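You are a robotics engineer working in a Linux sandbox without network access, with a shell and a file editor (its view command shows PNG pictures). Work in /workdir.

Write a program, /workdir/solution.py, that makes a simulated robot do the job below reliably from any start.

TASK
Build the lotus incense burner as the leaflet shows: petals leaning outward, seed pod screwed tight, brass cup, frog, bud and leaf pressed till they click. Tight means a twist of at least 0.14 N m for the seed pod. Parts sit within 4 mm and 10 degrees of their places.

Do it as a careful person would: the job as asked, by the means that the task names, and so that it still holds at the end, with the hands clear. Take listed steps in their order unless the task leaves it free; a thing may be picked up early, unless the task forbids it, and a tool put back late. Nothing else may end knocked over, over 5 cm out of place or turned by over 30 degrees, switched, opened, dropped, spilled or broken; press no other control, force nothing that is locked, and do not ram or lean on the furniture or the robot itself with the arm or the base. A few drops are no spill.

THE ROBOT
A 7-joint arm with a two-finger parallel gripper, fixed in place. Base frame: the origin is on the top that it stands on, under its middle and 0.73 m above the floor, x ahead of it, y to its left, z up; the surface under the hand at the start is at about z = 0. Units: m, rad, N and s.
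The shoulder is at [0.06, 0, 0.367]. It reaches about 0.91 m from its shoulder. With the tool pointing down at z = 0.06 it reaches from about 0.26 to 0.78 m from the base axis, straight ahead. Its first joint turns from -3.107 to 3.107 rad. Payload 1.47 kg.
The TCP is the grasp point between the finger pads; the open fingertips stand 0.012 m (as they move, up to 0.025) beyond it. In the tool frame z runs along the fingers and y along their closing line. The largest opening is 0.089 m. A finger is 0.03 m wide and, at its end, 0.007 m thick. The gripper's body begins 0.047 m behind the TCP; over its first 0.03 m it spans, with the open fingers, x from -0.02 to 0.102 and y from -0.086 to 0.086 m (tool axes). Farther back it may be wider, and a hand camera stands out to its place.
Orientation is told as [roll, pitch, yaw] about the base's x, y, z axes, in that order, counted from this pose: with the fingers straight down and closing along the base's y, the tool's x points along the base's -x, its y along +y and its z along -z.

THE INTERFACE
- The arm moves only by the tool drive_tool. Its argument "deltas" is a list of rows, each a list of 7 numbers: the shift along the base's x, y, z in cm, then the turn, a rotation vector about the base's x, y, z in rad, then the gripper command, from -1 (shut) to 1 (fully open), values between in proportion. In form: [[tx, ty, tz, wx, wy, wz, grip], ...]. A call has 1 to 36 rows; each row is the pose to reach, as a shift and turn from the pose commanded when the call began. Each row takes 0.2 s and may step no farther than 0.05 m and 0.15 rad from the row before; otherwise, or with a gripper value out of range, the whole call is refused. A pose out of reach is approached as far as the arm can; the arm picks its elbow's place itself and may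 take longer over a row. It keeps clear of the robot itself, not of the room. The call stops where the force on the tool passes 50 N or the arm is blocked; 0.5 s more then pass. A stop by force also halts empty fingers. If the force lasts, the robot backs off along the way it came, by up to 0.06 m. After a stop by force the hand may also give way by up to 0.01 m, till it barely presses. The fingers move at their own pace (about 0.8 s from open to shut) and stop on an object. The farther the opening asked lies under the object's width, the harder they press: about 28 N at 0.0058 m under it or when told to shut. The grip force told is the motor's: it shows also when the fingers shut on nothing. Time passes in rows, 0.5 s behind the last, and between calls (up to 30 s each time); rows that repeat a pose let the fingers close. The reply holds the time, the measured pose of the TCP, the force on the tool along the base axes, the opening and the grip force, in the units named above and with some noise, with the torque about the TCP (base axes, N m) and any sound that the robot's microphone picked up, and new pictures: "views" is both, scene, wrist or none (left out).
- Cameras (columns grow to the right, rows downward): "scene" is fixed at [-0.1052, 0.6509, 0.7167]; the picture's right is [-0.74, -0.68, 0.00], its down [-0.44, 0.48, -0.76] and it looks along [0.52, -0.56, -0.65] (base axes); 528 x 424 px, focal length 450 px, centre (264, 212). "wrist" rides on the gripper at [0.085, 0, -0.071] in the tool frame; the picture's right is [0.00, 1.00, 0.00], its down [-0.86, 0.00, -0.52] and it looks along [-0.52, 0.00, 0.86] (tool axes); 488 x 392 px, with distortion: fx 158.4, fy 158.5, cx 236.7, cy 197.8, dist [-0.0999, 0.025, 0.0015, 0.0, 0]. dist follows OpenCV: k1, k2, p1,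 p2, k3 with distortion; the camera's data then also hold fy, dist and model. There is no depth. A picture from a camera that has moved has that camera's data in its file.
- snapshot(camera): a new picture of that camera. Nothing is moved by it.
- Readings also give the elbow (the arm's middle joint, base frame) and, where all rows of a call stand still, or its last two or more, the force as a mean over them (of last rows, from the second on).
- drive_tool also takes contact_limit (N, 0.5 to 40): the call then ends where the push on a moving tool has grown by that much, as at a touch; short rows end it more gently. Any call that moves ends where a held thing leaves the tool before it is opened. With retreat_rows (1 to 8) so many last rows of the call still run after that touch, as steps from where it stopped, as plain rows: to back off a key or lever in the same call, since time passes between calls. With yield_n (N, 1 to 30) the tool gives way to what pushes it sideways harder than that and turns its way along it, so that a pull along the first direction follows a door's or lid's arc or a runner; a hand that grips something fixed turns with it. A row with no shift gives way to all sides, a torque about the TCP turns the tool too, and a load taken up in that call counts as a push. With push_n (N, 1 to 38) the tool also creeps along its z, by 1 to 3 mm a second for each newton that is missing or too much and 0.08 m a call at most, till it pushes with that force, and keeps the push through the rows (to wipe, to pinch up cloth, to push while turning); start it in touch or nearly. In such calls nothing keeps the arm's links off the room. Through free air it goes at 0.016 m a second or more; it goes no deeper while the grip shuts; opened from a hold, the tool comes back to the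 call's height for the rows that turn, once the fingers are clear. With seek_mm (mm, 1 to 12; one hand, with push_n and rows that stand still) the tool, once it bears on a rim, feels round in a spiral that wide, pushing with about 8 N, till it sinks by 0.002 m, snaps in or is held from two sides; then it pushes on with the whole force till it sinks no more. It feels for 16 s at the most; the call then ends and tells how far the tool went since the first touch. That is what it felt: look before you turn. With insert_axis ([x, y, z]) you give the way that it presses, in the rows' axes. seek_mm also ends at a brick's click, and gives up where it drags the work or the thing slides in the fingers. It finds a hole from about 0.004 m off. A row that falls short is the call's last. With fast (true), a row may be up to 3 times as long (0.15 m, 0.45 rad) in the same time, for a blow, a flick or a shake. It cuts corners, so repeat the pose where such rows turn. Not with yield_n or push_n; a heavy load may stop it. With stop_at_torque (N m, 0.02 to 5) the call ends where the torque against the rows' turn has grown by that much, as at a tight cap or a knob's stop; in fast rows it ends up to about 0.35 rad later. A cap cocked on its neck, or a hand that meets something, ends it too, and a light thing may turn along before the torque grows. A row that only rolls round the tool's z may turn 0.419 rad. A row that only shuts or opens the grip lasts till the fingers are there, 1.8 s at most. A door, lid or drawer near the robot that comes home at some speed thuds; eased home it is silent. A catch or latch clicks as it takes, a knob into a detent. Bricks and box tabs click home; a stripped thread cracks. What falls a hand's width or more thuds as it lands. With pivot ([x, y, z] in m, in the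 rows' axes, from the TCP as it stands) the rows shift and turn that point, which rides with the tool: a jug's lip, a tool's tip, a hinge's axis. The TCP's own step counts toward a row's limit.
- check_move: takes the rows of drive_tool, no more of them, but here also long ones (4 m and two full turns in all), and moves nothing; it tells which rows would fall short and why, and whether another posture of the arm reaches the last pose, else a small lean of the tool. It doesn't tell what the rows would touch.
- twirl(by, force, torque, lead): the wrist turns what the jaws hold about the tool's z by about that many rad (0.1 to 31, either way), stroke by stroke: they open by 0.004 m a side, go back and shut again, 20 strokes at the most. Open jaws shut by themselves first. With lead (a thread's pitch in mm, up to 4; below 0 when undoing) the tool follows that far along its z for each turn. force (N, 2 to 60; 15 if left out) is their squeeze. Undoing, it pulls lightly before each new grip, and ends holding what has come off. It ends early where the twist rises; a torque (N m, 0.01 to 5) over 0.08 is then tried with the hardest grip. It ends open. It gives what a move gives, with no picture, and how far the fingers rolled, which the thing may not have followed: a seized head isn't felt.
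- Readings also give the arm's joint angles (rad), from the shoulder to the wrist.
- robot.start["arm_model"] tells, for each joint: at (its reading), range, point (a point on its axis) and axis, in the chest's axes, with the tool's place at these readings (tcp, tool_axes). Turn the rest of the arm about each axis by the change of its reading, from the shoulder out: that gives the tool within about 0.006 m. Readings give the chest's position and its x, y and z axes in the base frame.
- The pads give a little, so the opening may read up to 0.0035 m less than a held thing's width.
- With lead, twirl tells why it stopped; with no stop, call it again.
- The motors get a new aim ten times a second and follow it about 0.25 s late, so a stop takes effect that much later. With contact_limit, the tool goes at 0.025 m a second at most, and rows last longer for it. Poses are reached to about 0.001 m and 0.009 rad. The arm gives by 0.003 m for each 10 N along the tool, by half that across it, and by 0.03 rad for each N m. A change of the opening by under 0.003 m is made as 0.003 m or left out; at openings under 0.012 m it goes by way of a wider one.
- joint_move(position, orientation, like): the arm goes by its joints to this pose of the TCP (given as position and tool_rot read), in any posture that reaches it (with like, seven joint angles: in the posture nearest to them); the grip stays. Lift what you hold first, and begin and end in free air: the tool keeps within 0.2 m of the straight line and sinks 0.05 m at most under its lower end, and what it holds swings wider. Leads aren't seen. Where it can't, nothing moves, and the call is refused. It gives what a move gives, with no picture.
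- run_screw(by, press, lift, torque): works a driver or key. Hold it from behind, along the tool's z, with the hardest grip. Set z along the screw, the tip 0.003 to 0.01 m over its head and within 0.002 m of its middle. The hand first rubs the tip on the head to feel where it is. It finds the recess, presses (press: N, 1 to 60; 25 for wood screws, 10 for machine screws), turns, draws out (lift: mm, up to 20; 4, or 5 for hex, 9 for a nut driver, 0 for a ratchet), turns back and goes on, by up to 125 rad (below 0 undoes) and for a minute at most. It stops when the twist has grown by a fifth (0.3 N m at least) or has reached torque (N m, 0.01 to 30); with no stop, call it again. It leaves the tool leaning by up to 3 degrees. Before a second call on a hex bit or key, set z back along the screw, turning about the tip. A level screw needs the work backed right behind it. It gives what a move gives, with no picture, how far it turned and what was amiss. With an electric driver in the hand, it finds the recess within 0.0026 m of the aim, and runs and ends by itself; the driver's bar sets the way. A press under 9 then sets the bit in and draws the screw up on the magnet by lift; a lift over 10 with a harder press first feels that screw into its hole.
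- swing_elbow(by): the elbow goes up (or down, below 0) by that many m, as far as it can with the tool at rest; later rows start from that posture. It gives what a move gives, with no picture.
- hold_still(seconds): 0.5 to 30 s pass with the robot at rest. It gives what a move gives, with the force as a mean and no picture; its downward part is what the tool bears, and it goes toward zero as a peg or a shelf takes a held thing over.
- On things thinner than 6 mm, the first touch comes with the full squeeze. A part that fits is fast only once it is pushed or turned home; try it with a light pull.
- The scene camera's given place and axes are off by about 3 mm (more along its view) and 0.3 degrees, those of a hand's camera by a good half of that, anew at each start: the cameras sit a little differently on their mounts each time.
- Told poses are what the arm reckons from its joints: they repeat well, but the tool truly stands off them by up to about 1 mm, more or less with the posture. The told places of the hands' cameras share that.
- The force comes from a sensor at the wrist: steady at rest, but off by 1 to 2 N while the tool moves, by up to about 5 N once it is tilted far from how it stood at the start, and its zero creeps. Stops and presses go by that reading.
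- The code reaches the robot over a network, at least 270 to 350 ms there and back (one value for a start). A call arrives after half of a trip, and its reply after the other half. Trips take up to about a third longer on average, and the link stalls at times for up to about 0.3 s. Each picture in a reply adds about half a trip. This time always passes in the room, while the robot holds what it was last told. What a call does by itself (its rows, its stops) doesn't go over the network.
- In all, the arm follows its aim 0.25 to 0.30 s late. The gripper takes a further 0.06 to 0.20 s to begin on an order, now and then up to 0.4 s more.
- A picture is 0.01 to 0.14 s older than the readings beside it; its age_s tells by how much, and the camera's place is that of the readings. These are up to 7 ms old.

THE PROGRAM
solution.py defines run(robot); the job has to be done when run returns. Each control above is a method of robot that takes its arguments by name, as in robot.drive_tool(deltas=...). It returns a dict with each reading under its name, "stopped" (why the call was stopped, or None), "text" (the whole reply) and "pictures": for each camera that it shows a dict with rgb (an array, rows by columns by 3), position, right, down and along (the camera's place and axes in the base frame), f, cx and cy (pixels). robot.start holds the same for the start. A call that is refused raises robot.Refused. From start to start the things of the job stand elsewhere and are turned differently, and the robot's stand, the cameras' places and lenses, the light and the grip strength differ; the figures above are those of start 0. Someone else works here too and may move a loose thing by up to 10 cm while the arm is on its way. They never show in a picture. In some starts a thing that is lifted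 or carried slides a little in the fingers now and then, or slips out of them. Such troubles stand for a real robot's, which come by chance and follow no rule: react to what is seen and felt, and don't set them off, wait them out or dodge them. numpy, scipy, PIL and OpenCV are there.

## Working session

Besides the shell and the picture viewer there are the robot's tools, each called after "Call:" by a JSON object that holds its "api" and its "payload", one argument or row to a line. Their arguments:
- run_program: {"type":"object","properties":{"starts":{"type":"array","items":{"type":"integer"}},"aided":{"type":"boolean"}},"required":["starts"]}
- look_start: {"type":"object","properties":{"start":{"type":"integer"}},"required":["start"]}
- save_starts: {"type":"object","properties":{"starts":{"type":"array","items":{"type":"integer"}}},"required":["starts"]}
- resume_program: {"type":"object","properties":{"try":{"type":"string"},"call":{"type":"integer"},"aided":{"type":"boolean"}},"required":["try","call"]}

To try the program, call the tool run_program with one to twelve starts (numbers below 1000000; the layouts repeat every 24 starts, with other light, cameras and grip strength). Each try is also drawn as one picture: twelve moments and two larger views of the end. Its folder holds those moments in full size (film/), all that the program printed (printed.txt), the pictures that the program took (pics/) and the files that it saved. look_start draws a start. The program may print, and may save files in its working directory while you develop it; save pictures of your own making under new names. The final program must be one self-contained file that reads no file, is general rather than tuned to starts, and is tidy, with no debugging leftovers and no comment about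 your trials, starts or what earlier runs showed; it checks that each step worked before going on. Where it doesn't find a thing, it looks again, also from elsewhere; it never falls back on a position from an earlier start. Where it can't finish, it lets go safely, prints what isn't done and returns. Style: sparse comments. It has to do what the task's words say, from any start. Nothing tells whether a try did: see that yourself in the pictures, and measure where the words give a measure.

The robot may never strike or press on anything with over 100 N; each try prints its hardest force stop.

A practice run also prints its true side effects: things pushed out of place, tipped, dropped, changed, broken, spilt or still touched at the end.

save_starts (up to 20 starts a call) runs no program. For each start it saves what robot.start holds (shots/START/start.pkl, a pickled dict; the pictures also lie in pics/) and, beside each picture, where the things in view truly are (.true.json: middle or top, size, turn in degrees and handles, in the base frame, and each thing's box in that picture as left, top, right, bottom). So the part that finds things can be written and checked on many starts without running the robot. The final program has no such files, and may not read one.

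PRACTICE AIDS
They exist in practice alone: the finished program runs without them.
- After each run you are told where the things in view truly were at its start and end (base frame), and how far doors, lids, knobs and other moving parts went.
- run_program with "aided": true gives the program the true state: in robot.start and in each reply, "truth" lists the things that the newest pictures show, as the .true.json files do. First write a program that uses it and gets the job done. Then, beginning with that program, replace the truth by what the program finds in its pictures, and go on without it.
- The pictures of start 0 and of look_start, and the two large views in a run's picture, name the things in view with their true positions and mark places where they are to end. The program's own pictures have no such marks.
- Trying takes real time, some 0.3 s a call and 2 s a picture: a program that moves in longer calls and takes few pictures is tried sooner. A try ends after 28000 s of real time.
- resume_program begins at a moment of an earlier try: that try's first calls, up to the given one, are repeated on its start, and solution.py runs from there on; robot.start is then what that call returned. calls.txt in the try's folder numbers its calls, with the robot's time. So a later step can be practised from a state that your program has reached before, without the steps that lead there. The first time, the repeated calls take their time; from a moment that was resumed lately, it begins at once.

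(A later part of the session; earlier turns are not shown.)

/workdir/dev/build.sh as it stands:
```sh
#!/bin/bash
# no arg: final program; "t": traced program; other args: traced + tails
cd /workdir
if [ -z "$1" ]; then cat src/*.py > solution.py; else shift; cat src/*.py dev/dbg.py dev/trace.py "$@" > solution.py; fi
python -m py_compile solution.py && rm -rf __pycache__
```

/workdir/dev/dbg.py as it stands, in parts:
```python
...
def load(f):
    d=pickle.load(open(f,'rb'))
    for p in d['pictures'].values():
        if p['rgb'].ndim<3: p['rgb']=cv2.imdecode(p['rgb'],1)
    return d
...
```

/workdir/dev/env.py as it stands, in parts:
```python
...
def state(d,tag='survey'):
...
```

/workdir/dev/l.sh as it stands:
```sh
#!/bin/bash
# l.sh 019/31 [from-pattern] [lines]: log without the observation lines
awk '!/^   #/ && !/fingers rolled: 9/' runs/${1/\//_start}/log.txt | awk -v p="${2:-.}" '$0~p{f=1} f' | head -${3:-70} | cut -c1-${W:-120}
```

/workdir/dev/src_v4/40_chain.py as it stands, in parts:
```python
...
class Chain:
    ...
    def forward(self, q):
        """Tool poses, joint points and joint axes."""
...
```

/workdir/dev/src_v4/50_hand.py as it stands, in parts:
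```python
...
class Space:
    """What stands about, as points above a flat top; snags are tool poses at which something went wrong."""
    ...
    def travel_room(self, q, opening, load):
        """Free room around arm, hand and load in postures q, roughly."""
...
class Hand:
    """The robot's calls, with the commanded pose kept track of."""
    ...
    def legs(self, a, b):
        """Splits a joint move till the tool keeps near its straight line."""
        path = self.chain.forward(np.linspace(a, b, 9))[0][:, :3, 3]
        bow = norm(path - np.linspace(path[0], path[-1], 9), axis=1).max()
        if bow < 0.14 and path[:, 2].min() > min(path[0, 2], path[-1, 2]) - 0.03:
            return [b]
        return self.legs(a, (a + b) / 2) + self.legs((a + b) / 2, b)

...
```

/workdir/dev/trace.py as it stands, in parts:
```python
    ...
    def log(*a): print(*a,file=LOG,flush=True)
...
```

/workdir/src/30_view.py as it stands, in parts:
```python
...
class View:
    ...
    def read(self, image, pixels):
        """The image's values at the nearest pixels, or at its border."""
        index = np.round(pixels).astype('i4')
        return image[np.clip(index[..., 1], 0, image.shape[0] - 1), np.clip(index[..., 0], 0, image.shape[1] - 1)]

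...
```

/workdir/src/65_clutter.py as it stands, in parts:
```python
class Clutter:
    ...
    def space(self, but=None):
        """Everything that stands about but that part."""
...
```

```bash
cd /workdir && for s in 48 49 50 51 52 53; do echo == $s; awk '/TICK seed/{f=1} f&&/seated|TICK brass/{print; exit} f' runs/025_start$s/log.txt | grep -v TICK | cut -c1-100 | head -32; done; cat dev/obs.py dev/zoom.py
```

```text
== 48
#35 c93 t271 brass cup 173,-400,-0 t0 y34 m0.70 v2
  plan 0.8 dish 284,33,77 t0 y-5 lean 15 15 pad -0,-0,23  out 0s
  held #38 w18.1 s0.75 -0.5,0.5,22.8 1,2,1
   #39 h79.9 0.4,-1.2 r -0.9,-1.8 s73 f94 F -0,-0,-0 
   #40 h28.1 0.5,0.6 r 0.1,-0.5 s64 f93 F 0,-0,0 
   #41 h10.8 -0.3,0.1 r -0.3,-0.1 s71 f90 F 0,-0,0 
   #42 h5.5 0.5,1.0 r 0.7,-8.3 s67 f89 F -0,-0,0 L3
   #43 h2.7 0.6,1.0 r 0.6,-8.1 s69 f88 F 0,-0,0 L5
   #44 h2.6 0.6,1.1 r 0.6,-8.1 s71 f88 F -0,-0,1 L5
   #45 h2.6 0.7,1.2 r 0.6,-8.1 s68 f88 F -0,-0,2 L9
   #46 h7.0 -0.1,-0.5 r 7.3,5.4 s46 f90 F 0,-0,0 
   #47 h0.7 0.9,-0.5 r -10.5,-14.0 s20 f92 F 0,-1,1 L3
   #48 h4.3 2.7,0.5 r -11.4,-16.9 s48 f92 F 1,-1,1 L5
   #49 h10.3 3.5,1.7 r -10.6,-13.9 s51 f92 F -0,-0,-0 
   #50 h8.7 0.6,0.6 r 0.0,0.1 s74 f87 F 0,-0,1 L3
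   #51 h10.8 0.6,0.7 r 0.2,-0.0 s77 f88 F 0,-0,0 
   #52 h4.5 -7.7,-3.9 r 8.8,15.2 s72 f87 F 0,-0,1 L3
! #53 c125 advance the brass cup slid in the fingers
  replan -0.9 dish 283,34,76 t0 y-5 lean None 19 pad -7,0,31  out 0s
   #55 h80.2 -0.2,-0.2 r -0.3,-0.2 s32 f90 F -0,-0,-0 
   #56 h28.4 0.1,-0.3 r 0.1,-0.1 s85 f88 F -0,-0,0 
   #57 h10.0 -0.2,0.2 r 0.2,-0.2 s60 f86 F -0,-0,-0 
   #58 h2.7 0.7,-0.2 r -0.2,-0.3 s78 f86 F -0,0,0 L3
   #59 h2.7 0.6,-0.3 r -0.1,-0.3 s44 f86 F -0,0,0 L5
  seated #62 s0.35 m0.56/0.70 0.1,-0.0,4.7 r 1.6,0.4,-0.3
== 49
#34 c84 t255 brass cup 251,-299,0 t1 y-24 m0.77 v2
  plan 1.2 dish 305,-108,76 t0 y-41 lean 6 8 pad 0,0,23  out 1s
  held #37 w17.5 s0.89 0.2,0.2,22.7 1,-1,0
   #38 h80.4 0.9,-0.2 r 1.4,1.2 s86 f94 F 0,1,-1 
   #39 h28.1 -0.4,0.3 r 0.1,0.2 s82 f91 F 0,-0,-0 
   #40 h9.8 -0.4,-0.5 r 0.1,-0.3 s84 f90 F 0,-0,0 
   #41 h2.0 0.2,0.7 r 0.2,0.4 s88 f88 F 0,-0,0 L3
   #42 h2.0 0.3,0.7 r 0.2,0.4 s88 f89 F 0,-0,1 L5
   #43 h2.0 0.4,0.7 r 0.3,0.4 s88 f88 F -0,0,0 L9
   #44 h9.1 0.1,0.6 r 0.4,0.3 s86 f92 F 0,0,-0 
   #45 h2.1 -0.1,0.1 r -0.5,0.0 s86 f90 F 0,-0,0 L3
   #46 h2.1 0.1,0.3 r -0.5,0.0 s86 f90 F 0,0,0 L5
  seated #49 s0.65 m0.70/0.70 0.3,-0.2,-0.9 r -0.4,1.8,0.1
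== 50
#35 c89 t273 brass cup 156,-530,-0 t1 y23 m0.67 v2
  plan 0.8 dish 214,-241,77 t0 y-45 lean 7 8 pad -0,-0,23  out 0s
  confirm #35 -0.4,0.2,-1.1
  held #38 w17.7 s0.73 -0.4,-0.4,21.8 -1,1,0
   #39 h80.5 0.4,0.2 r -0.7,0.8 s64 f83 F 0,-0,0 
   #40 h28.3 0.4,-0.1 r -0.1,0.6 s62 f85 F -0,-0,-0 
   #41 h11.2 2.4,-2.5 r -24.3,2.5 s48 f83 F -0,-0,0 
   #42 h3.4 1.4,-0.8 r -0.1,-0.3 s80 f81 F -0,-0,0 L3
   #43 h3.4 1.2,-0.8 r -0.1,-0.3 s74 f81 F -1,-1,0 L5
   #44 h9.6 0.4,0.2 r 0.1,-0.2 s62 f80 F -0,-0,0 
   #45 h3.3 0.8,-0.8 r 0.2,0.2 s71 f80 F 0,-1,-0 L3
   #46 h3.5 0.7,-0.6 r 0.2,0.2 s75 f80 F -0,-1,0 L5
   #47 h8.8 -0.4,0.1 r 0.3,0.3 s65 f81 F 0,-0,-0 
   #48 h3.6 0.7,-0.5 r -0.1,-0.3 s67 f79 F -1,-1,0 L3
   #49 h3.0 1.2,-1.1 r -0.1,-0.3 s80 f81 F 0,-0,1 L5
   #50 h3.3 0.9,-0.8 r -0.2,-0.3 s68 f79 F -1,-2,1 L9
   #51 h9.1 0.3,0.0 r -0.1,-0.5 s54 f81 F 0,-0,-0 
   #52 h3.5 0.7,-0.7 r 0.1,0.2 s72 f80 F -0,-0,0 L3
   #53 h3.1 1.0,-1.1 r 0.1,0.3 s88 f80 F -0,-0,0 L5
   #54 h3.1 1.0,-1.0 r 0.1,0.2 s71 f81 F 0,-0,0 L9
   #55 h9.3 -0.2,-0.5 r 0.2,0.1 s64 f80 F 0,-0,-0 
   #56 h4.9 -0.1,0.4 r -0.6,0.1 s67 f80 F -1,-1,0 L3
   #57 h3.9 0.5,-0.4 r -0.5,-0.0 s74 f79 F -1,-2,1 L5
   #58 h4.1 0.2,-0.2 r -0.5,-0.0 s78 f80 F -0,-1,1 L5
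  seated #61 s0.32 m0.56/0.72 0.2,0.2,4.0 r -2.3,3.1,0.0
== 51
#35 c93 t267 brass cup 339,-379,-0 t1 y-138 m0.78 v2
  plan 1.2 dish 265,67,76 t0 y1 lean 22 23 pad 8,-0,23  out 0s
  held #38 w17.8 s0.71 8.2,0.0,23.2 1,2,0
   #39 h79.6 1.6,1.0 r 2.5,0.6 s67 f94 F 0,-0,-0 
   #40 h28.8 -0.7,-0.2 r -0.1,0.1 s63 f89 F 0,-0,-0 
   #41 h9.9 0.2,0.1 r 0.2,0.0 s47 f86 F 1,-0,0 
   #42 h0.9 0.2,0.1 r 0.1,0.0 s67 f85 F 0,-0,1 L3
   #43 h0.9 0.2,0.1 r 0.1,0.0 s62 f85 F -0,-0,2 L5
  seated #46 s0.66 m0.72/0.72 0.4,0.3,-2.7 r -0.2,2.3,-0.0
== 52
#34 c82 t267 brass cup 476,-92,-0 t1 y114 m0.51 v2
  plan 0.9 dish 293,275,77 t0 y5 lean 1 0 pad 0,0,22  out 0s
  held #37 w17.9 s0.77 -0.6,-0.1,21.1 -1,1,-0
   #38 h81.0 1.1,0.1 r 1.6,-0.9 s69 f93 F 0,0,0 
   #39 h27.9 0.1,0.6 r 0.1,-0.1 s66 f91 F 0,0,1 
   #40 h10.1 -0.5,0.5 r -0.4,-0.0 s68 f91 F 0,-0,0 
   #41 h3.1 -0.6,-0.5 r 17.1,2.3 s32 f91 F -0,0,1 L3
   #42 h1.6 -3.8,-3.5 r -7.6,-1.1 s54 f92 F -0,0,1 L5
   #43 h1.4 -3.9,-3.5 r -7.6,-1.1 s80 f91 F -0,0,0 L5
   #44 h-1.5 -3.9,-3.4 r -7.8,-1.1 s74 f91 F -0,-0,2 L9
   #45 h-1.6 -3.9,-3.5 r -7.9,-1.2 s71 f92 F -0,-0,2 L9
   #46 h13.1 0.0,0.6 r -1.6,1.6 s47 f91 F 0,0,0 
   #47 h2.4 0.3,0.5 r -0.1,0.2 s73 f92 F -0,0,1 L3
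   #48 h2.3 0.3,0.6 r -0.2,0.3 s76 f92 F -0,0,2 L5
   #49 h2.3 0.3,0.8 r -0.2,0.2 s74 f91 F -1,-0,2 L9
   #50 h9.0 0.2,0.8 r -0.1,0.5 s36 f91 F -0,0,0 
   #51 h2.4 0.3,0.2 r -0.2,-0.3 s79 f92 F -0,1,1 L3
   #52 h2.3 0.2,0.2 r -0.0,-0.1 s75 f91 F -0,1,2 L5
  seated #55 s0.55 m0.60/0.59 0.4,-0.3,-1.6 r 3.7,1.6,-0.0
== 53
#34 c84 t258 brass cup 460,3,-0 t1 y91 m0.73 v2
  plan 1.0 dish 318,182,77 t0 y-1 lean 8 8 pad 0,-0,23  out 0s
  held #37 w17.5 s0.80 -0.0,0.5,22.0 -1,1,1
   #38 h80.9 1.3,0.8 r -1.3,0.2 s80 f94 F 0,-0,-0 
   #39 h28.0 -0.1,0.2 r 0.4,-0.1 s80 f93 F 0,-0,-0 
   #40 h10.7 -0.1,-0.7 r -0.3,0.5 s75 f91 F 0,-0,-0 
   #41 h5.0 0.2,0.4 r -0.1,-0.1 s76 f91 F 0,-0,0 L3
   #42 h4.8 0.2,0.3 r -0.1,-0.0 s77 f90 F 0,-0,0 L5
  seated #45 s0.64 m0.70/0.67 0.3,0.0,-1.9 r -1.1,2.1,-0.1
exec(open('dev/env.py').read())
# usage: obs.py RUN n.. : zoom on the held part with its fitted outline (raw beside it if RAW=1)
ims=[]
for a in sys.argv[1:]:
    if not a.isdigit(): d=glob.glob('runs/'+a.replace('/','_start'))[0]; O=pickle.load(open(d+'/obs.pkl','rb')); continue
    n=int(a); r=load(f'{d}/{n:03d}.rec'); L=Lens(); L.light,L.correction=r['light'],r['corr']; v=view(d,n,L)
    name,T,S=O[n]; sh=BYNAME[name].shape; P=sh.outline(v,T)[0][::2]
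    im=overlay(v,[(v.pixels(put(T,P)),(255,0,0))],int(os.environ.get('N',240)),int(os.environ.get('PAD',22))); cv2.putText(im,a,(2,12),0,.45,(255,255,0),1); ims.append(im)
show(ims,min(len(ims),6))
exec(open('dev/env.py').read())
# zoom.py RUN/START x,y,z half_mm n n ... : crops about a world point (mm)
ims=[]; N=int(os.environ.get('N',200))
for a in sys.argv[1:]:
    if '/' in a: d='runs/'+a.replace('/','_start'); continue
    if ',' in a: *P,R=np.array(a.split(','),float)*MM; P=np.array(P); continue
    r=load(f'{d}/{int(a):03d}.rec'); L=Lens(); L.light,L.correction=r['light'],r['corr']; v=view(d,a,L)
    c=v.pixels(P); h=R*v.focal[0]/norm(P-v.T[:3,3]); k=N/2/h; M=np.array([[k,0,N/2-k*c[0]],[0,k,N/2-k*c[1]]])
    im=cv2.warpAffine(np.clip(v.rgb*(140/L.light),0,255).astype('u1'),M,(N,N),flags=cv2.INTER_CUBIC); cv2.putText(im,a,(2,12),0,.45,(255,255,0),1); ims.append(im)
show(ims,min(len(ims),int(os.environ.get('C',8))))
```

```bash
cd /workdir && export OMP_NUM_THREADS=1 && N=260 PAD=14 python dev/obs.py 025/48 41 42 43 46 47 50 52 57 58 59 025/50 41 42 44 50 56 58 025/52 41 42 45 47 025/53 41 42 025/51 42 43
```

```text
(no output)
```

View /workdir/view/a.png

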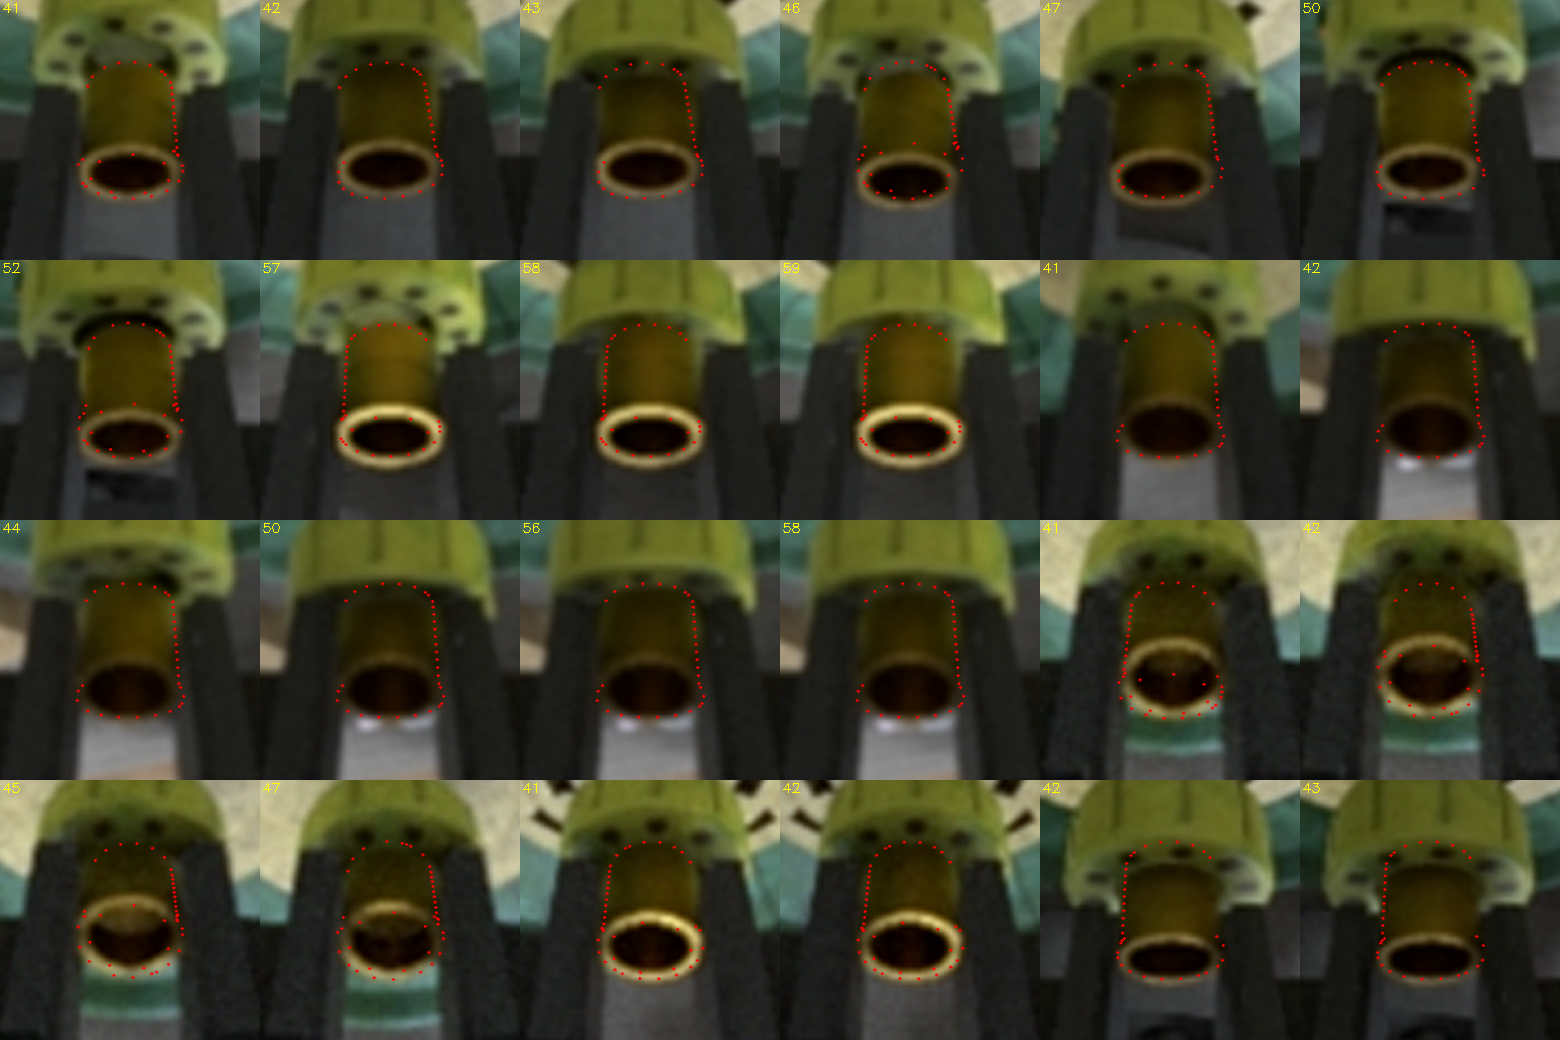

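```bash
cd /workdir && W=110 dev/l.sh 025/49 "TICK brass" 75; echo; W=110 dev/l.sh 025/52 "TICK brass" 70
```

```text
TICK brass cup #51 c128 t342
#54 c132 t349 pink petal 80,-173,20 t2 y-46 m0.86 v2
  plan 1.1 dish 315,-84,41 t0 y67 lean 26 24 pad 7,-0,19  in 0s
  held #57 w33.5 s0.75 6.8,0.6,18.6 2,-0,-0
  seated #63 s0.85 m0.91/0.86 0.8,0.1,0.7 r 0.1,4.7,1.2
TICK pink petal #63 c155 t397
#66 c159 t406 pink petal 123,-442,6 t69 y74 m0.88 v2
  plan 8.6 spot 462,121,29 t69 y120 lean 9 9 pad -7,0,22  in 6s
  held #69 w33.5 s0.88 -6.6,0.5,20.6 0,0,0
  found #75 463,121,27 t70 y118 m0.88
#78 c198 t486 pink petal 200,-412,7 t69 y-125 m0.88 v2
  plan 3.7 rack 104,-246,20 t0 y135 lean 45 24 pad -11,0,20  in 2s
  held #81 w33.5 s0.88 -11.5,0.7,19.3 0,0,0
  seated #89 s0.93 m0.94/0.94 0.1,-0.4,0.2 r 0.4,3.5,-0.7
#90 c227 t548 pink petal 104,-246,20 t3 y134 m0.94 v2
  plan 0.7 dish 283,-120,41 t0 y-149 lean 15 18 pad 10,-0,17  in 0s
  held #93 w33.9 s0.93 10.5,0.8,16.3 0,0,-1
  seated #99 s0.98 m0.65/0.94 0.3,-0.0,2.8 r -0.1,0.7,0.6
TICK pink petal #99 c248 t592
#102 c252 t598 pink petal 463,121,27 t70 y115 m0.88 v2
  plan 3.9 rack 104,-246,20 t0 y135 lean 52 18 pad -11,0,20  in 2s
! #102 c257 advance the pink petal has moved
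#105 c264 t626 pink petal -113,-234,6 t69 y-38 m0.89 v2
  plan 4.2 rack 104,-246,20 t0 y135 lean 45 24 pad -11,-0,20  in 2s
  held #108 w33.9 s0.88 -12.1,0.2,20.2 -0,2,-1
! #108 c278 advance the robot refuses (it found no way there; nothing moved)
  replan 4.2 rack 30,-221,20 t0 y135 lean None 25 pad -12,1,20  in 2s
! #109 c280 advance the robot refuses (it found no way there; nothing moved)
  replan 5.5 rack 56,-295,20 t0 y-45 lean None 25 pad -12,0,20  in 2s
! #110 c282 advance the robot refuses (it found no way there; nothing moved)
  replan 6.0 rack 104,-246,20 t0 y135 lean None 26 pad -12,0,20  in 2s
! #111 c283 advance the robot refuses (it found no way there; nothing moved)
  replan 6.7 rack 30,-221,20 t0 y135 lean None 26 pad -12,0,20  in 2s
! #112 c285 advance the robot refuses (it found no way there; nothing moved)
  replan 7.5 spot 39,-284,29 t69 y-160 lean None 43 pad -12,0,20  in 4s
! #113 c286 advance the robot refuses (it found no way there; nothing moved)
  replan 7.9 rack 56,-295,20 t0 y-45 lean None 26 pad -12,0,20  in 4s
! #114 c287 advance the robot refuses (it found no way there; nothing moved)
  replan 8.4 rack 104,-246,20 t0 y135 lean None 26 pad -11,-0,20  in 4s
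! #115 c288 advance the robot refuses (it found no way there; nothing moved)
  replan 8.6 spot 27,-270,29 t69 y-120 lean None 43 pad -12,0,20  in 4s
  found #122 27,-269,27 t70 y-120 m0.86
#125 c309 t753 pink petal 27,-269,26 t69 y-118 m0.87 v2
  plan 5.3 rack -18,-269,19 t0 y135 lean 45 24 pad 11,-0,20  out 2s
  held #128 w33.5 s0.94 10.8,0.5,19.5 -1,-2,0
  seated #136 s0.90 m0.94/0.94 0.5,0.2,-0.0 r 0.5,2.0,0.2
#137 c337 t812 pink petal -18,-269,19 t2 y135 m0.94 v2
  plan 1.4 dish 285,-91,41 t0 y139 lean 4 6 pad -11,0,17  out 0s
  held #140 w33.1 s0.94 -11.7,0.3,15.9 1,-0,0
  seated #146 s0.82 m0.79/0.94 -0.1,-0.1,-0.1 r 1.3,4.0,0.8
TICK pink petal #146 c360 t865
#149 c364 t872 pink petal 241,-253,6 t69 y-50 m0.88 v2
  plan 11.9 spot 400,93,29 t69 y-80 lean 3 3 pad 11,0,21  in 10s
  held #152 w33.1 s0.90 10.6,0.2,21.1 1,-1,-0
  found #158 403,95,27 t71 y-83 m0.75
! #160 forgot pink petal 463,121,27 t70 y115
#161 c397 t945 pink petal 403,95,27 t71 y-93 m0.78 v2
  plan 7.3 rack -17,-269,19 t0 y-45 lean 47 24 pad -11,0,22  in 20s
! #164 c411 advance the fingers did not close on the pink petal
  found #173 380,70,23 t111 y100 m0.82
#176 c436 t1046 pink petal 380,70,23 t111 y102 m0.88 v2
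! no plan 0s
! drag -25,43,0
    press 3 376.7,94.8,28.2 F -0,-1,2
    press 8 358.7,129.5,28.0 F 1,-1,-0
#180 c449 t1074 pink petal 403,95,27 t71 y-76 m0.88 v2
  plan 8.2 rack -17,-269,19 t0 y135 lean 35 36 pad 7,-0,22  out 20s
  held #183 w34.3 s0.85 7.2,0.8,21.9 -0,1,-0
  seated #191 s0.91 m0.94/0.94 0.1,0.0,0.2 r -0.3,2.6,-0.3
#192 c479 t1154 pink petal -18,-269,20 t3 y135 m0.94 v2
  plan 4.0 dish 330,-110,41 t0 y-5 lean 15 18 pad -11,-0,21  out 2s
  held #195 w33.9 s0.94 -11.0,0.1,19.5 1,0,0
! #195 c490 advance the robot refuses (it found no way there; nothing moved)
  replan 5.6 rack -18,-269,19 t0 y135 lean None 16 pad -12,1,19  out 3s
! #245 c558 advance the pink petal does not go in

TICK brass cup #57 c130 t367
#60 c134 t375 pink petal 228,83,20 t4 y0 m0.92 v2
  plan 0.6 dish 311,292,41 t0 y41 lean 22 18 pad -4,0,17  out 0s
  held #63 w33.3 s0.73 -3.7,-0.0,15.9 -1,2,1
  seated #70 s0.72 m0.59/0.92 -0.3,0.3,1.0 r 0.5,3.7,0.7
TICK pink petal #70 c157 t426
#73 c164 t440 pink petal 411,-171,6 t69 y-76 m0.86 v2
  plan 8.6 spot 402,-182,9 t69 y40 lean 9 9 pad -7,-0,20  in 11s
  held #76 w33.3 s0.92 -6.9,0.3,19.1 2,1,0
  found #82 403,-182,7 t69 y40 m0.90
#85 c197 t517 pink petal 403,-182,6 t69 y39 m0.89 v2
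  plan 4.1 rack 299,49,20 t0 y180 lean 51 18 pad -11,-0,19  in 3s
  held #88 w33.9 s0.85 -11.0,0.5,18.8 0,1,0
  seated #96 s0.81 m0.89/0.89 0.6,-0.3,-1.5 r 1.1,1.2,-0.0
#97 c226 t579 pink petal 298,49,18 t2 y180 m0.89 v2
  plan 0.6 dish 286,250,41 t0 y-103 lean 17 18 pad 10,0,17  in 0s
  confirm #97 -0.5,0.2,0.9
  held #100 w33.9 s0.91 10.3,-0.2,14.9 1,1,-0
  seated #106 s0.93 m0.58/0.89 0.4,0.2,2.5 r 0.0,2.2,-0.2
TICK pink petal #106 c248 t625
#109 c253 t633 pink petal 444,128,6 t69 y-3 m0.86 v2
  plan 8.8 spot 402,-182,9 t69 y40 lean 3 3 pad -4,0,20  in 11s
  held #112 w33.3 s0.87 -5.2,0.5,20.2 -0,0,-0
  found #118 402,-182,7 t69 y40 m0.88
#121 c287 t712 pink petal 402,-182,6 t69 y40 m0.87 v2
  plan 4.4 rack 298,49,20 t0 y180 lean 51 18 pad -11,0,19  in 3s
  held #124 w33.9 s0.84 -11.5,0.7,18.9 1,-0,1
  seated #132 s0.85 m0.92/0.91 0.5,0.2,-1.4 r 0.9,1.4,0.1
#133 c316 t775 pink petal 297,48,19 t2 y-180 m0.92 v2
  plan 1.8 dish 267,273,41 t0 y-175 lean 17 18 pad 11,0,21  in 0s
  held #136 w33.9 s0.94 11.4,0.3,18.6 -0,2,0
  seated #142 s0.70 m0.41/0.92 0.2,0.3,1.3 r 0.9,2.0,-0.6
TICK pink petal #142 c339 t826
#145 c345 t838 pink petal 557,-79,7 t70 y-140 m0.88 v2
  plan 6.1 rack 297,48,20 t0 y-180 lean 46 24 pad -11,-0,19  in 2s
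  held #148 w33.9 s0.82 -11.7,0.3,19.3 1,1,-0
  seated #158 s0.82 m0.90/0.90 0.6,0.3,-1.5 r 1.2,1.4,0.8
#159 c377 t907 pink petal 297,48,18 t2 y-179 m0.90 v2
  plan 2.0 dish 283,298,41 t0 y113 lean 8 6 pad -11,0,17  out 0s
  held #162 w33.3 s0.96 -11.3,0.3,16.4 0,-0,1
! #162 c388 advance the robot refuses (it found no way there; nothing moved)
  replan -0.5 dish 314,261,41 t0 y-31 lean None 6 pad -11,1,16  out 0s
! #163 c391 advance the robot refuses (it found no way there; nothing moved)
  replan 1.4 dish 314,261,41 t0 y-31 lean None 6 pad -11,1,16  out 3s
! #164 c395 advance the robot refuses (it found no way there; nothing moved)
  replan 2.3 dish 283,298,41 t0 y113 lean None 5 pad -11,1,16  out 3s
! #165 c397 advance the robot refuses (it found no way there; nothing moved)
  replan 2.3 dish 314,261,41 t0 y-31 lean None 5 pad -11,0,17  out 3s
! #166 c398 advance the robot refuses (it found no way there; nothing moved)
  replan 3.1 dish 283,298,41 t0 y113 lean None 5 pad -11,0,17  out 3s
! #167 c399 advance the robot refuses (it found no way there; nothing moved)
  replan 4.2 dish 314,261,41 t0 y-31 lean None 6 pad -11,0,17  out 3s
! #168 c400 advance the robot refuses (it found no way there; nothing moved)
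  replan 4.9 rack 298,48,20 t0 y-180 lean None 6 pad -11,0,17  out 3s
! #169 c401 advance the robot refuses (it found no way there; nothing moved)
  replan 4.9 dish 283,298,41 t0 y113 lean None 5 pad -11,0,17  out 3s
! #170 c402 advance the robot refuses (it found no way there; nothing moved)
  replan 5.3 rack 298,-20,20 t0 y-180 lean None 6 pad -11,0,17  out 3s
! #171 c403 advance the robot refuses (it found no way there; nothing moved)
  replan 6.1 dish 314,261,41 t0 y-31 lean None 5 pad -11,0,17  out 3s
! #172 c404 advance the robot refuses (it found no way there; nothing moved)
  replan 6.8 dish 283,298,41 t0 y113 lean None 5 pad -11,0,17  out 3s
! #173 c405 advance the robot refuses (it found no way there; nothing moved)
  replan 7.7 rack 298,48,20 t0 y-180 lean None 6 pad -11,0,17  out 8s
! #174 c406 advance the robot refuses (it found no way there; nothing moved)
  replan 7.9 dish 314,261,41 t0 y-31 lean None 5 pad -11,0,17  out 8s
! #175 c407 advance the robot refuses (it found no way there; nothing moved)
  replan 8.1 rack 298,-20,20 t0 y-180 lean None 6 pad -11,0,17  out 4s
! #176 c408 advance the robot refuses (it found no way there; nothing moved)
  replan 8.6 dish 283,298,41 t0 y113 lean None 5 pad -11,0,17  out 4s
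```

```bash
cd /workdir && W=110 dev/l.sh 025/51 "TICK brass" 400 | grep -v "refuses\|replan" | head -150; grep -c refuses runs/025_start*/log.txt; tail -qn1 runs/025_start*/log.txt
```

```text
TICK brass cup #48 c130 t344
#51 c134 t352 pink petal 178,-118,20 t4 y-0 m0.92 v2
  plan 0.8 dish 255,91,41 t0 y109 lean 22 18 pad -4,-0,17  out 0s
  held #54 w33.7 s0.79 -4.6,0.2,16.7 2,1,-1
  seated #60 s0.80 m0.64/0.92 -0.3,-0.5,0.5 r 0.3,3.6,1.0
TICK pink petal #60 c157 t402
#63 c164 t416 pink petal 483,-164,7 t69 y34 m0.89 v2
  plan 5.6 rack 248,-151,20 t0 y-180 lean 3 72 pad -4,-0,22  out 2s
  held #66 w34.4 s0.85 -4.3,-0.2,22.2 -0,0,0
  seated #75 s0.96 m0.97/0.97 0.4,-0.3,-0.1 r 0.1,3.3,-0.7
#76 c195 t482 pink petal 248,-150,20 t3 y179 m0.97 v2
  plan 0.7 dish 256,42,41 t0 y-107 lean 21 24 pad 11,0,14  in 0s
  held #79 w33.7 s0.88 11.3,0.3,12.8 -0,1,-0
  seated #86 s0.93 m0.45/0.97 0.3,0.0,2.6 r -0.4,1.8,-0.1
TICK pink petal #86 c217 t531
#89 c222 t540 pink petal 400,-132,6 t69 y-13 m0.88 v2
  plan 5.5 rack 178,-253,20 t0 y-0 lean 3 66 pad -0,0,22  out 2s
! #92 c234 advance the fingers did not close on the pink petal
#95 c240 t579 pink petal 67,-279,7 t69 y-1 m0.91 v2
  plan 4.7 rack 248,-151,20 t0 y180 lean 45 24 pad -11,0,19  in 2s
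  held #98 w34.0 s0.90 -11.7,0.2,18.8 -1,1,-1
  found #115 463,-183,7 t69 y-80 m0.90
#118 c294 t744 pink petal 463,-183,7 t70 y-82 m0.88 v2
  plan 5.9 rack 178,-253,20 t0 y-0 lean 4 66 pad 0,0,20  out 2s
  held #121 w33.3 s0.77 -0.8,0.0,20.1 3,1,0
  seated #152 s0.90 m0.94/0.94 0.1,0.1,-0.1 r 0.1,3.5,-1.0
#153 c353 t868 pink petal 249,-151,20 t4 y179 m0.94 v2
  plan 6.1 dish 284,82,41 t0 y37 lean 14 18 pad -11,0,21  out 2s
  held #156 w34.0 s0.91 -11.1,0.2,20.3 1,1,-1
  seated #163 s0.52 m0.58/0.94 0.4,-0.0,-0.7 r 1.7,0.7,-0.9
TICK pink petal #163 c379 t932
#166 c384 t941 pink petal 406,-247,9 t53 y-171 m0.85 v2
  plan 9.5 rack 178,-253,20 t0 y-0 lean 25 78 pad 0,-0,22  out 11s
  held #169 w33.7 s0.82 -0.8,0.5,21.4 1,-0,0
  seated #177 s0.88 m0.89/0.89 0.9,0.1,-0.4 r -0.5,2.6,0.5
#178 c415 t1022 pink petal 179,-253,19 t3 y0 m0.89 v2
  plan 1.6 dish 284,52,42 t0 y-35 lean 21 18 pad 11,-0,19  in 0s
  held #181 w33.7 s0.85 10.5,0.2,18.4 -0,-0,1
  seated #187 s0.86 m0.83/0.89 0.7,-0.4,2.0 r -0.1,3.9,-0.0
TICK pink petal #187 c437 t1076
#190 c441 t1084 pink petal 400,-133,6 t69 y-8 m0.86 v2
  plan 13.0 rack 248,-219,20 t0 y-0 lean 9 60 pad 4,-0,22  out 18s
! #193 c452 advance the fingers did not close on the pink petal
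#196 c459 t1141 pink petal 400,-133,6 t69 y-7 m0.89 v2
  plan 14.1 spot 428,-178,9 t69 y0 lean 9 9 pad 11,-0,23 tab out 18s
  held #199 w11.8 s0.93 11.2,0.3,21.6 1,0,-1
  found #205 427,-178,7 t69 y-1 m0.89
#208 c491 t1219 pink petal 427,-178,6 t69 y0 m0.89 v2
  plan 10.0 rack 178,-253,20 t0 y-0 lean 21 48 pad 4,-0,22  out 17s
  held #211 w33.7 s0.84 3.6,0.2,22.2 1,-1,-2
  seated #220 s0.87 m0.90/0.89 1.0,0.4,-0.3 r -0.4,2.4,0.3
#221 c521 t1300 pink petal 179,-252,20 t2 y0 m0.90 v2
  plan 2.7 dish 284,82,41 t0 y37 lean 26 24 pad 11,-0,22  in 2s
  held #224 w34.0 s0.86 10.5,0.5,21.9 -0,0,1
  seated #235 s0.79 m0.74/0.87 0.2,0.0,1.7 r 0.5,2.7,-1.0
#236 c551 t1371 pink petal 179,-115,20 t2 y-1 m0.87 v2
  plan 1.5 dish 284,82,41 t0 y37 lean 20 18 pad -11,-0,19  out 0s
  held #239 w33.7 s0.80 -10.5,-0.2,18.9 -1,-2,-0
  seated #245 s0.89 m0.89/0.87 -0.1,0.1,0.8 r 0.2,3.0,-1.1
TICK pink petal #245 c573 t1418
#248 c577 t1428 white petal 45,424,9 t51 y79 m0.92 v2
  plan 2.1 rack 193,410,20 t0 y4 lean 15 36 pad 7,-0,18  out 3s
  held #251 w44.8 s0.76 6.0,-0.2,18.0 -0,2,-1
  seated #259 s0.89 m0.88/0.95 0.4,0.4,1.0 r 0.3,1.1,-0.4
#260 c603 t1487 white petal 193,411,20 t1 y3 m0.95 v2
  plan -0.7 dish 227,39,27 t0 y-143 lean 7 6 pad 0,0,16  in 0s
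  held #263 w45.1 s0.82 -0.5,0.3,16.0 0,0,-0
  seated #271 s0.97 m0.69/0.95 0.4,0.0,2.6 r -0.1,0.6,-0.2
TICK white petal #271 c629 t1553
#274 c633 t1560 white petal 294,217,25 t45 y109 m0.91 v2
  plan 4.3 rack 202,263,20 t0 y-176 lean 13 48 pad -10,-0,21  out 2s
! #277 c646 advance the fingers did not close on the white petal
#280 c652 t1605 white petal 100,339,9 t50 y108 m0.90 v2
  plan 2.6 rack 197,337,20 t0 y-176 lean 8 42 pad 4,0,18  out 3s
  held #283 w44.8 s0.82 4.2,0.4,17.5 0,1,-2
  seated #295 s0.94 m0.61/0.61 0.8,0.5,1.5 r 0.3,1.8,-0.6
#296 c683 t1671 white petal 197,336,21 t2 y-177 m0.61 v2
  plan -0.1 dish 225,93,27 t0 y145 lean 10 12 pad -11,-0,13  out 0s
  held #299 w45.1 s0.80 -11.1,0.5,12.5 0,-1,-1
  seated #309 s0.84 m0.52/0.52 0.9,0.0,1.5 r -0.8,2.1,1.3
#310 c716 t1747 white petal 269,379,21 t2 y-175 m0.52 v2
  plan 0.1 dish 227,39,27 t0 y-143 lean 16 18 pad -10,0,21  out 0s
  held #313 w45.9 s0.79 -10.5,0.3,20.9 1,0,1
#324 c744 t1813 white petal 241,467,25 t46 y-93 m0.90 v2
! no plan 0s
#326 c749 t1823 white petal 501,404,10 t50 y162 m0.89 v2
! no plan 0s
  seated #327 s0.92 m0.68/0.68 0.9,0.4,1.2 r 0.3,1.7,-0.7
#328 c753 t1833 white petal 273,304,21 t2 y-177 m0.68 v2
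  plan 0.1 dish 225,93,27 t0 y145 lean 16 18 pad 11,0,19  in 0s
  held #331 w45.1 s0.85 11.1,-0.5,20.1 1,1,-0
! #377 c828 advance the white petal does not go in
  seated #386 s0.92 m0.71/0.70 1.1,0.6,1.9 r 1.2,1.2,-0.7
#387 c847 t2028 white petal 273,304,22 t2 y-177 m0.71 v2
  plan 0.7 dish 227,38,27 t0 y-143 lean 11 12 pad 11,-0,13  in 0s
  held #390 w45.1 s0.88 11.7,-0.2,14.5 0,1,-1
! #391 c862 advance no free way for the arm
  seated #400 s0.92 m0.54/0.55 0.8,0.2,1.5 r 0.2,1.8,0.2
#401 c878 t2110 white petal 191,410,21 t2 y-176 m0.54 v2
  plan 0.7 dish 279,22,27 t0 y-71 lean 26 24 pad 0,-0,16  in 0s
  held #404 w44.8 s0.78 0.9,-0.1,16.4 -0,-3,0
  seated #410 s0.89 m0.32/0.54 0.6,-0.2,2.2 r -0.2,2.3,-0.1
TICK white petal #410 c901 t2163
#413 c905 t2171 white petal 290,215,25 t45 y111 m0.91 v2
  plan 7.0 rack 197,337,20 t0 y-176 lean 13 48 pad 0,0,20  out 2s
! #416 c918 advance the fingers did not close on the white petal
#419 c924 t2213 white petal 241,467,25 t45 y-93 m0.92 v2
! no plan 0s
#421 c930 t2227 white petal 501,403,10 t51 y162 m0.88 v2
  plan 4.8 rack 197,337,20 t0 y4 lean 27 24 pad -11,0,18  in 2s
  held #424 w45.1 s0.75 -11.2,-0.1,17.5 0,1,-1
  seated #433 s0.90 m0.86/0.88 0.4,0.4,1.0 r -0.3,0.4,0.2
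#434 c960 t2292 white petal 197,337,21 t1 y4 m0.86 v2
  plan 0.5 dish 309,68,27 t0 y2 lean 19 18 pad -0,-0,16  out 0s
  held #437 w45.1 s0.73 0.6,0.0,16.1 1,-2,0
  seated #443 s0.65 m0.40/0.86 -0.1,0.0,1.1 r 0.3,2.3,0.0
TICK white petal #443 c982 t2340
#446 c986 t2349 white petal 242,467,25 t45 y-94 m0.90 v2
! no plan 0s
#448 c990 t2357 white petal 286,215,25 t45 y114 m0.91 v2
  plan 9.3 rack 192,411,20 t0 y4 lean 30 72 pad 4,-0,20  out 8s
! #449 c996 advance the hand met something
#452 c1002 t2391 white petal 286,215,25 t46 y113 m0.92 v2
  plan 10.7 spot 467,-202,12 t52 y120 lean 20 8 pad 0,0,19  in 8s
#454 c1006 t2408 white petal 242,467,25 t45 y-94 m0.92 v2
! no plan 0s
! drag -0,-55,0
    press 3 233.9,440.7,28.2 F -0,0,-1
    press 8 234.4,433.0,28.4 F -1,0,-0
#458 c1021 t2439 white petal 286,214,25 t45 y113 m0.91 v2
  plan 10.6 spot 467,-202,12 t52 y120 lean 20 8 pad 0,0,19  in 8s
#460 c1025 t2456 white petal 243,458,25 t45 y-94 m0.90 v2
  plan 7.8 rack 202,263,20 t0 y-176 lean 13 48 pad -11,0,21  out 8s
! #463 c1038 advance the fingers did not close on the white petal
#466 c1044 t2504 white petal 286,214,25 t45 y113 m0.92 v2
  plan 10.6 spot 467,-202,12 t52 y120 lean 20 8 pad 0,0,19  in 8s
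#468 c1049 t2522 white petal 243,458,25 t45 y-90 m0.92 v2
! no plan 0s
! drag -14,-53,0
    press 3 237.0,430.0,28.2 F 0,-0,-2
    press 8 234.3,421.1,28.3 F -0,-0,-2
#472 c1063 t2550 white petal 241,452,25 t45 y-89 m0.92 v2
  plan 9.1 rack 202,263,20 t0 y-176 lean 13 48 pad -11,0,21  out 8s
#474 c1067 t2566 white petal 286,214,25 t45 y113 m0.92 v2
  plan 10.5 spot 467,-202,12 t52 y120 lean 20 8 pad 0,0,19  in 8s
! #477 c1080 advance the fingers did not close on the white petal
#480 c1086 t2618 white petal 241,452,25 t46 y-89 m0.92 v2
! no plan 0s
#482 c1090 t2626 white petal 283,216,25 t45 y110 m0.92 v2
  plan 12.9 spot 242,263,32 t52 y120 lean 13 4 pad -0,-0,20  in 8s
runs/025_start48/log.txt:0
runs/025_start49/log.txt:40
runs/025_start50/log.txt:1
runs/025_start51/log.txt:23
runs/025_start52/log.txt:43
runs/025_start53/log.txt:39
end 1274.1 cpu 182 mem 347
end 1651.6 cpu 419 mem 359
end 1766.9 cpu 336 mem 331
end 3194.2 cpu 563 mem 350
end 1515.3 cpu 379 mem 362
end 1666.9 cpu 392 mem 333
```

```bash
cd /workdir && W=110 dev/l.sh 025/53 "TICK brass" 400 | grep -v "replan" | uniq -f3 | head -50; sed -n 270,284p runs/025_start49/calls.txt | cut -c1-330
```

```text
TICK brass cup #47 c122 t332
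#50 c127 t340 pink petal 320,-239,6 t69 y-18 m0.87 v2
  plan 4.9 rack 227,-16,20 t0 y-180 lean 9 60 pad -0,0,20  out 2s
  held #53 w33.1 s0.94 0.5,0.3,20.1 0,-1,-1
! #101 c209 advance the pink petal does not go in
! #156 c286 advance the robot refuses (it found no way there; nothing moved)
  found #164 317,493,27 t69 y0 m0.90
#167 c312 t721 pink petal 317,493,26 t68 y4 m0.89 v2
  plan 4.1 rack 300,-50,20 t0 y180 lean 44 24 pad -11,0,20  in 2s
  held #170 w33.5 s0.79 -11.4,1.0,19.6 0,2,-1
  seated #181 s0.87 m0.92/0.92 0.2,0.1,-0.1 r -0.0,3.2,-2.0
#182 c343 t790 pink petal 299,-51,20 t3 y178 m0.92 v2
  plan 0.7 dish 309,157,41 t0 y-109 lean 15 18 pad 10,0,17  in 0s
  held #185 w34.1 s0.93 10.3,0.2,15.1 -1,1,-1
  seated #192 s0.91 m0.58/0.92 0.2,0.4,2.1 r 0.2,3.6,-0.4
TICK pink petal #192 c365 t836
#195 c371 t847 pink petal 489,-147,7 t70 y-156 m0.89 v2
  plan 8.1 spot 317,491,29 t69 y0 lean 2 3 pad -10,0,23 tab in 11s
  held #198 w12.0 s0.95 -8.9,0.3,22.6 -1,-0,-0
  found #204 317,492,27 t69 y-1 m0.91
#207 c404 t924 pink petal 317,492,26 t69 y2 m0.91 v2
  plan 4.2 rack 300,-51,20 t0 y180 lean 45 24 pad -11,-0,20  in 3s
! #208 c409 advance the pink petal has moved
#211 c418 t956 pink petal 460,-104,7 t70 y-123 m0.87 v2
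  plan 9.5 spot 353,-59,29 t69 y80 lean 14 15 pad -4,-0,22  out 20s
#213 c422 t984 pink petal 156,-235,7 t69 y78 m0.87 v2
  plan 8.7 spot 296,-41,29 t69 y-120 lean 21 21 pad 7,-0,22  in 9s
  held #216 w34.1 s0.82 6.4,1.0,22.2 -0,-1,0
  found #222 295,-40,27 t70 y-120 m0.88
#225 c455 t1056 pink petal 160,-151,7 t69 y59 m0.89 v2
! no plan 0s
#227 c459 t1066 pink petal 295,-40,27 t70 y-119 m0.89 v2
  plan 4.7 rack 300,-51,20 t0 y180 lean 52 18 pad -11,-0,19  in 3s
  held #230 w34.1 s0.77 -11.3,0.1,18.7 0,-0,-0
! #230 c472 advance the robot refuses (it found no way there; nothing moved)
  seated #242 s0.85 m0.92/0.92 0.1,0.1,0.4 r -0.1,3.0,-0.5
#243 c497 t1161 pink petal 300,-118,20 t3 y-1 m0.92 v2
  plan 2.3 dish 292,181,41 t0 y179 lean 15 18 pad -11,-0,21  out 3s
  held #246 w34.1 s0.93 -11.7,-0.1,20.9 -0,1,-1
! #246 c508 advance the robot refuses (it found no way there; nothing moved)
  seated #262 s0.64 m0.61/0.92 0.3,-0.1,-0.7 r 1.1,-0.7,-1.1
TICK pink petal #262 c539 t1288
! #264 forgot pink petal 317,492,26 t68 y3
! #264 c543 advance the pink petal is not where it was
#267 c549 t1307 pink petal 255,499,27 t69 y-2 m0.87 v2
  plan 8.8 rack 300,-50,20 t0 y180 lean 27 42 pad 4,-0,22  out 22s
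  held #270 w34.5 s0.82 4.1,-0.0,22.7 -0,-1,0
  seated #278 s0.88 m0.92/0.92 0.1,0.1,-0.3 r -0.4,3.6,-1.0
#279 c577 t1390 pink petal 299,-51,20 t4 y179 m0.92 v2
  plan 3.4 dish 337,166,42 t0 y-37 lean 16 12 pad 11,-0,17  in 3s
270 645.5 s drive_tool
271 648.1 s drive_tool
272 649.4 s drive_tool
273 650.4 s drive_tool
274 652.8 s drive_tool
275 654.8 s drive_tool
276 656.6 s drive_tool
277 659.0 s joint_move
278 660.4 s drive_tool
279 665.5 s joint_move
280 667.0 s drive_tool
281 672.4 s joint_move
282 673.7 s drive_tool
283 678.7 s drive_tool
284 683.7 s joint_move
```

```bash
cd /workdir && export OMP_NUM_THREADS=1 && cat > /tmp/a.py <<'EOF'
exec(open('dev/env.py').read())
for d,ns in (('52',(161,162,163,164,165,166,167,168,175)),('49',(108,109,110,111,112,113,114,115,116,195,196)),('53',(230,231,246,247))):
    d='runs/025_start'+d; print(d); W,K=state(d)
    for n in ns:
        r=load(f'{d}/{n:03d}.rec'); print(n,np.array(r['joint angles']),np.array(r['position']),np.array(r['tool_rot']))
print(W.chain.low,W.chain.high)
EOF
python /tmp/a.py
```

```text
runs/025_start52
161 [-2.91 -0.27  3.    2.73 -2.63 -0.02 -0.43] [0.28 0.05 0.05] [-0.02 -0.13  0.02]
162 [-1.74 -0.11  1.94  2.71 -2.93 -0.27 -0.01] [0.28 0.05 0.12] [-0.02 -0.13  0.02]
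163 [-0.76 -0.28  0.87  2.7  -2.77 -0.52 -0.23] [0.28 0.05 0.18] [-0.02 -0.13  0.02]
164 [-0.67 -0.46  0.7   2.64 -2.74 -0.77 -0.29] [0.28 0.05 0.24] [-0.02 -0.13  0.02]
165 [-0.96 -0.25  0.96  1.67 -2.95 -1.49 -0.02] [0.37 0.07 0.49] [-0.02 -0.13  0.02]
166 [ 0.02 -0.09  0.48  2.09 -1.56 -0.43 -0.43] [0.45 0.42 0.5 ] [ 1.15 -0.24 -0.51]
167 [ 0.02 -0.09  0.48  2.09 -1.56 -0.43 -0.43] [0.45 0.42 0.5 ] [ 1.15 -0.24 -0.51]
168 [ 0.02 -0.09  0.48  2.09 -1.56 -0.43 -0.43] [0.45 0.42 0.5 ] [ 1.15 -0.24 -0.51]
175 [ 0.02 -0.09  0.48  2.09 -1.56 -0.43 -0.43] [0.45 0.42 0.5 ] [ 1.15 -0.24 -0.51]
runs/025_start49
108 [-0.45  0.7  -1.06  2.67 -0.04  0.58  2.24] [-0.09 -0.25  0.09] [-0.04  0.78 -0.61]
109 [ 0.34  0.59 -1.98  2.66 -0.22  1.05  2.08] [-0.09 -0.25  0.25] [-0.04  0.78 -0.61]
110 [ 0.47  0.77 -2.3   2.39 -0.23  1.43  1.76] [-0.09 -0.25  0.41] [-0.04  0.78 -0.61]
111 [ 0.04  0.54 -2.    2.4   0.48  1.45  1.34] [-0.   -0.28  0.26] [ 0.39 -0.01 -0.5 ]
112 [ 0.04  0.54 -2.    2.4   0.48  1.45  1.34] [-0.   -0.28  0.26] [ 0.39 -0.01 -0.5 ]
113 [ 0.08  0.61 -2.15  2.24  0.43  1.69  1.33] [-0.   -0.28  0.34] [ 0.39 -0.01 -0.5 ]
114 [ 0.08  0.61 -2.15  2.24  0.43  1.69  1.33] [-0.   -0.28  0.34] [ 0.39 -0.01 -0.5 ]
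115 [ 0.08  0.61 -2.15  2.24  0.43  1.69  1.33] [-0.   -0.28  0.34] [ 0.39 -0.01 -0.5 ]
116 [ 0.08  0.61 -2.15  2.24  0.43  1.69  1.33] [-0.   -0.28  0.34] [ 0.39 -0.01 -0.5 ]
195 [-1.88 -0.06  0.1   2.8  -0.39  0.59  2.48] [-0.03 -0.26  0.12] [ 0.01  0.27 -0.78]
196 [-0.87 -0.46 -0.16  2.76  0.54  0.28  0.4 ] [ 0.28 -0.36  0.31] [-0.6   0.19  1.17]
runs/025_start53
230 [-2.4   0.61  1.21  2.9   0.31  0.57 -2.44] [ 0.28 -0.06  0.11] [ 0.01  0.91 -2.09]
231 [-1.51 -0.15  0.53  2.88  0.96  1.17 -2.8 ] [ 0.28 -0.06  0.17] [ 0.01  0.91 -2.09]
246 [ 1.71  0.37 -1.9   2.95  1.48  0.39 -1.57] [ 0.31 -0.12  0.12] [-0.    0.26  3.13]
247 [ 1.9   0.8  -2.18  2.99  1.18  0.79 -1.29] [ 0.31 -0.12  0.18] [-0.    0.26  3.13]
[-3.05 -2.02 -3.05 -0.05 -3.05 -1.66 -3.05] [3.05 2.06 3.05 3.16 3.05 3.11 3.05]
```

```bash
cd /workdir && cat > dev/e_jump.py <<'EOF'

def run(robot):
    hand = Hand(robot); C = hand.chain; space = Space(C); R = np.random.default_rng(int(robot.start['joint angles'][0]*1000)%1000); data = []
    def jump(q, tag=''):
        T = C.forward(np.array([q]))[0][0]; q0 = hand.q.copy(); t0 = hand.reply['t']
        try: hand.jump(T, np.array(q)); ok = 'ok'
        except Setback as e: ok = str(e)
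        data.append((q0, np.array(q), ok, hand.q.copy(), hand.reply['t'] - t0, hand.reply['text']))
        if tag: log(tag, q0, np.array(q), ok, hand.q)
        return ok == 'ok'
    jump([0.2, -0.1, 0, 1.8, 0, 1.2, 0], 'a')
    jump([0.02, -0.09, 0.48, 2.09, -0.8, 0.4, -0.43], 'b')
    jump([0.02, -0.09, 0.48, 2.09, -1.56, -0.43, -0.43], 'c')
    jump([0.3, -0.09, 0.3, 2.2, -0.8, 0.1, -0.43], 'd')
    jump([0.2, -0.1, 0, 1.8, 0, 1.2, 0], 'e')
    n = 0
    while n < 220:
        q = np.clip(hand.q * 0.6 + np.array([0, 0, 0, 2.2, 0, 0.6, 0]) * 0.4 + R.normal(0, (0.6, 0.35, 0.9, 0.5, 0.9, 0.6, 1.2)), C.low + 0.15, C.high - 0.15)
        path = np.linspace(hand.q, q, 12); P = C.forward(path)[0][:, :3, 3]
        if space.travel_room(path, 0.089, np.zeros((0, 3))).min() < 0.02 or P[:, 2].min() < 0.32 or norm(P[:, :2], axis=1).max() > 0.5 or len(hand.legs(hand.q, q)) > 1: 
            n += 0.002; continue
        jump(q); n += 1
    pickle.dump(data, open('jumps.pkl', 'wb'))
EOF
dev/build.sh t dev/e_jump.py
```

```text
(no output)
```

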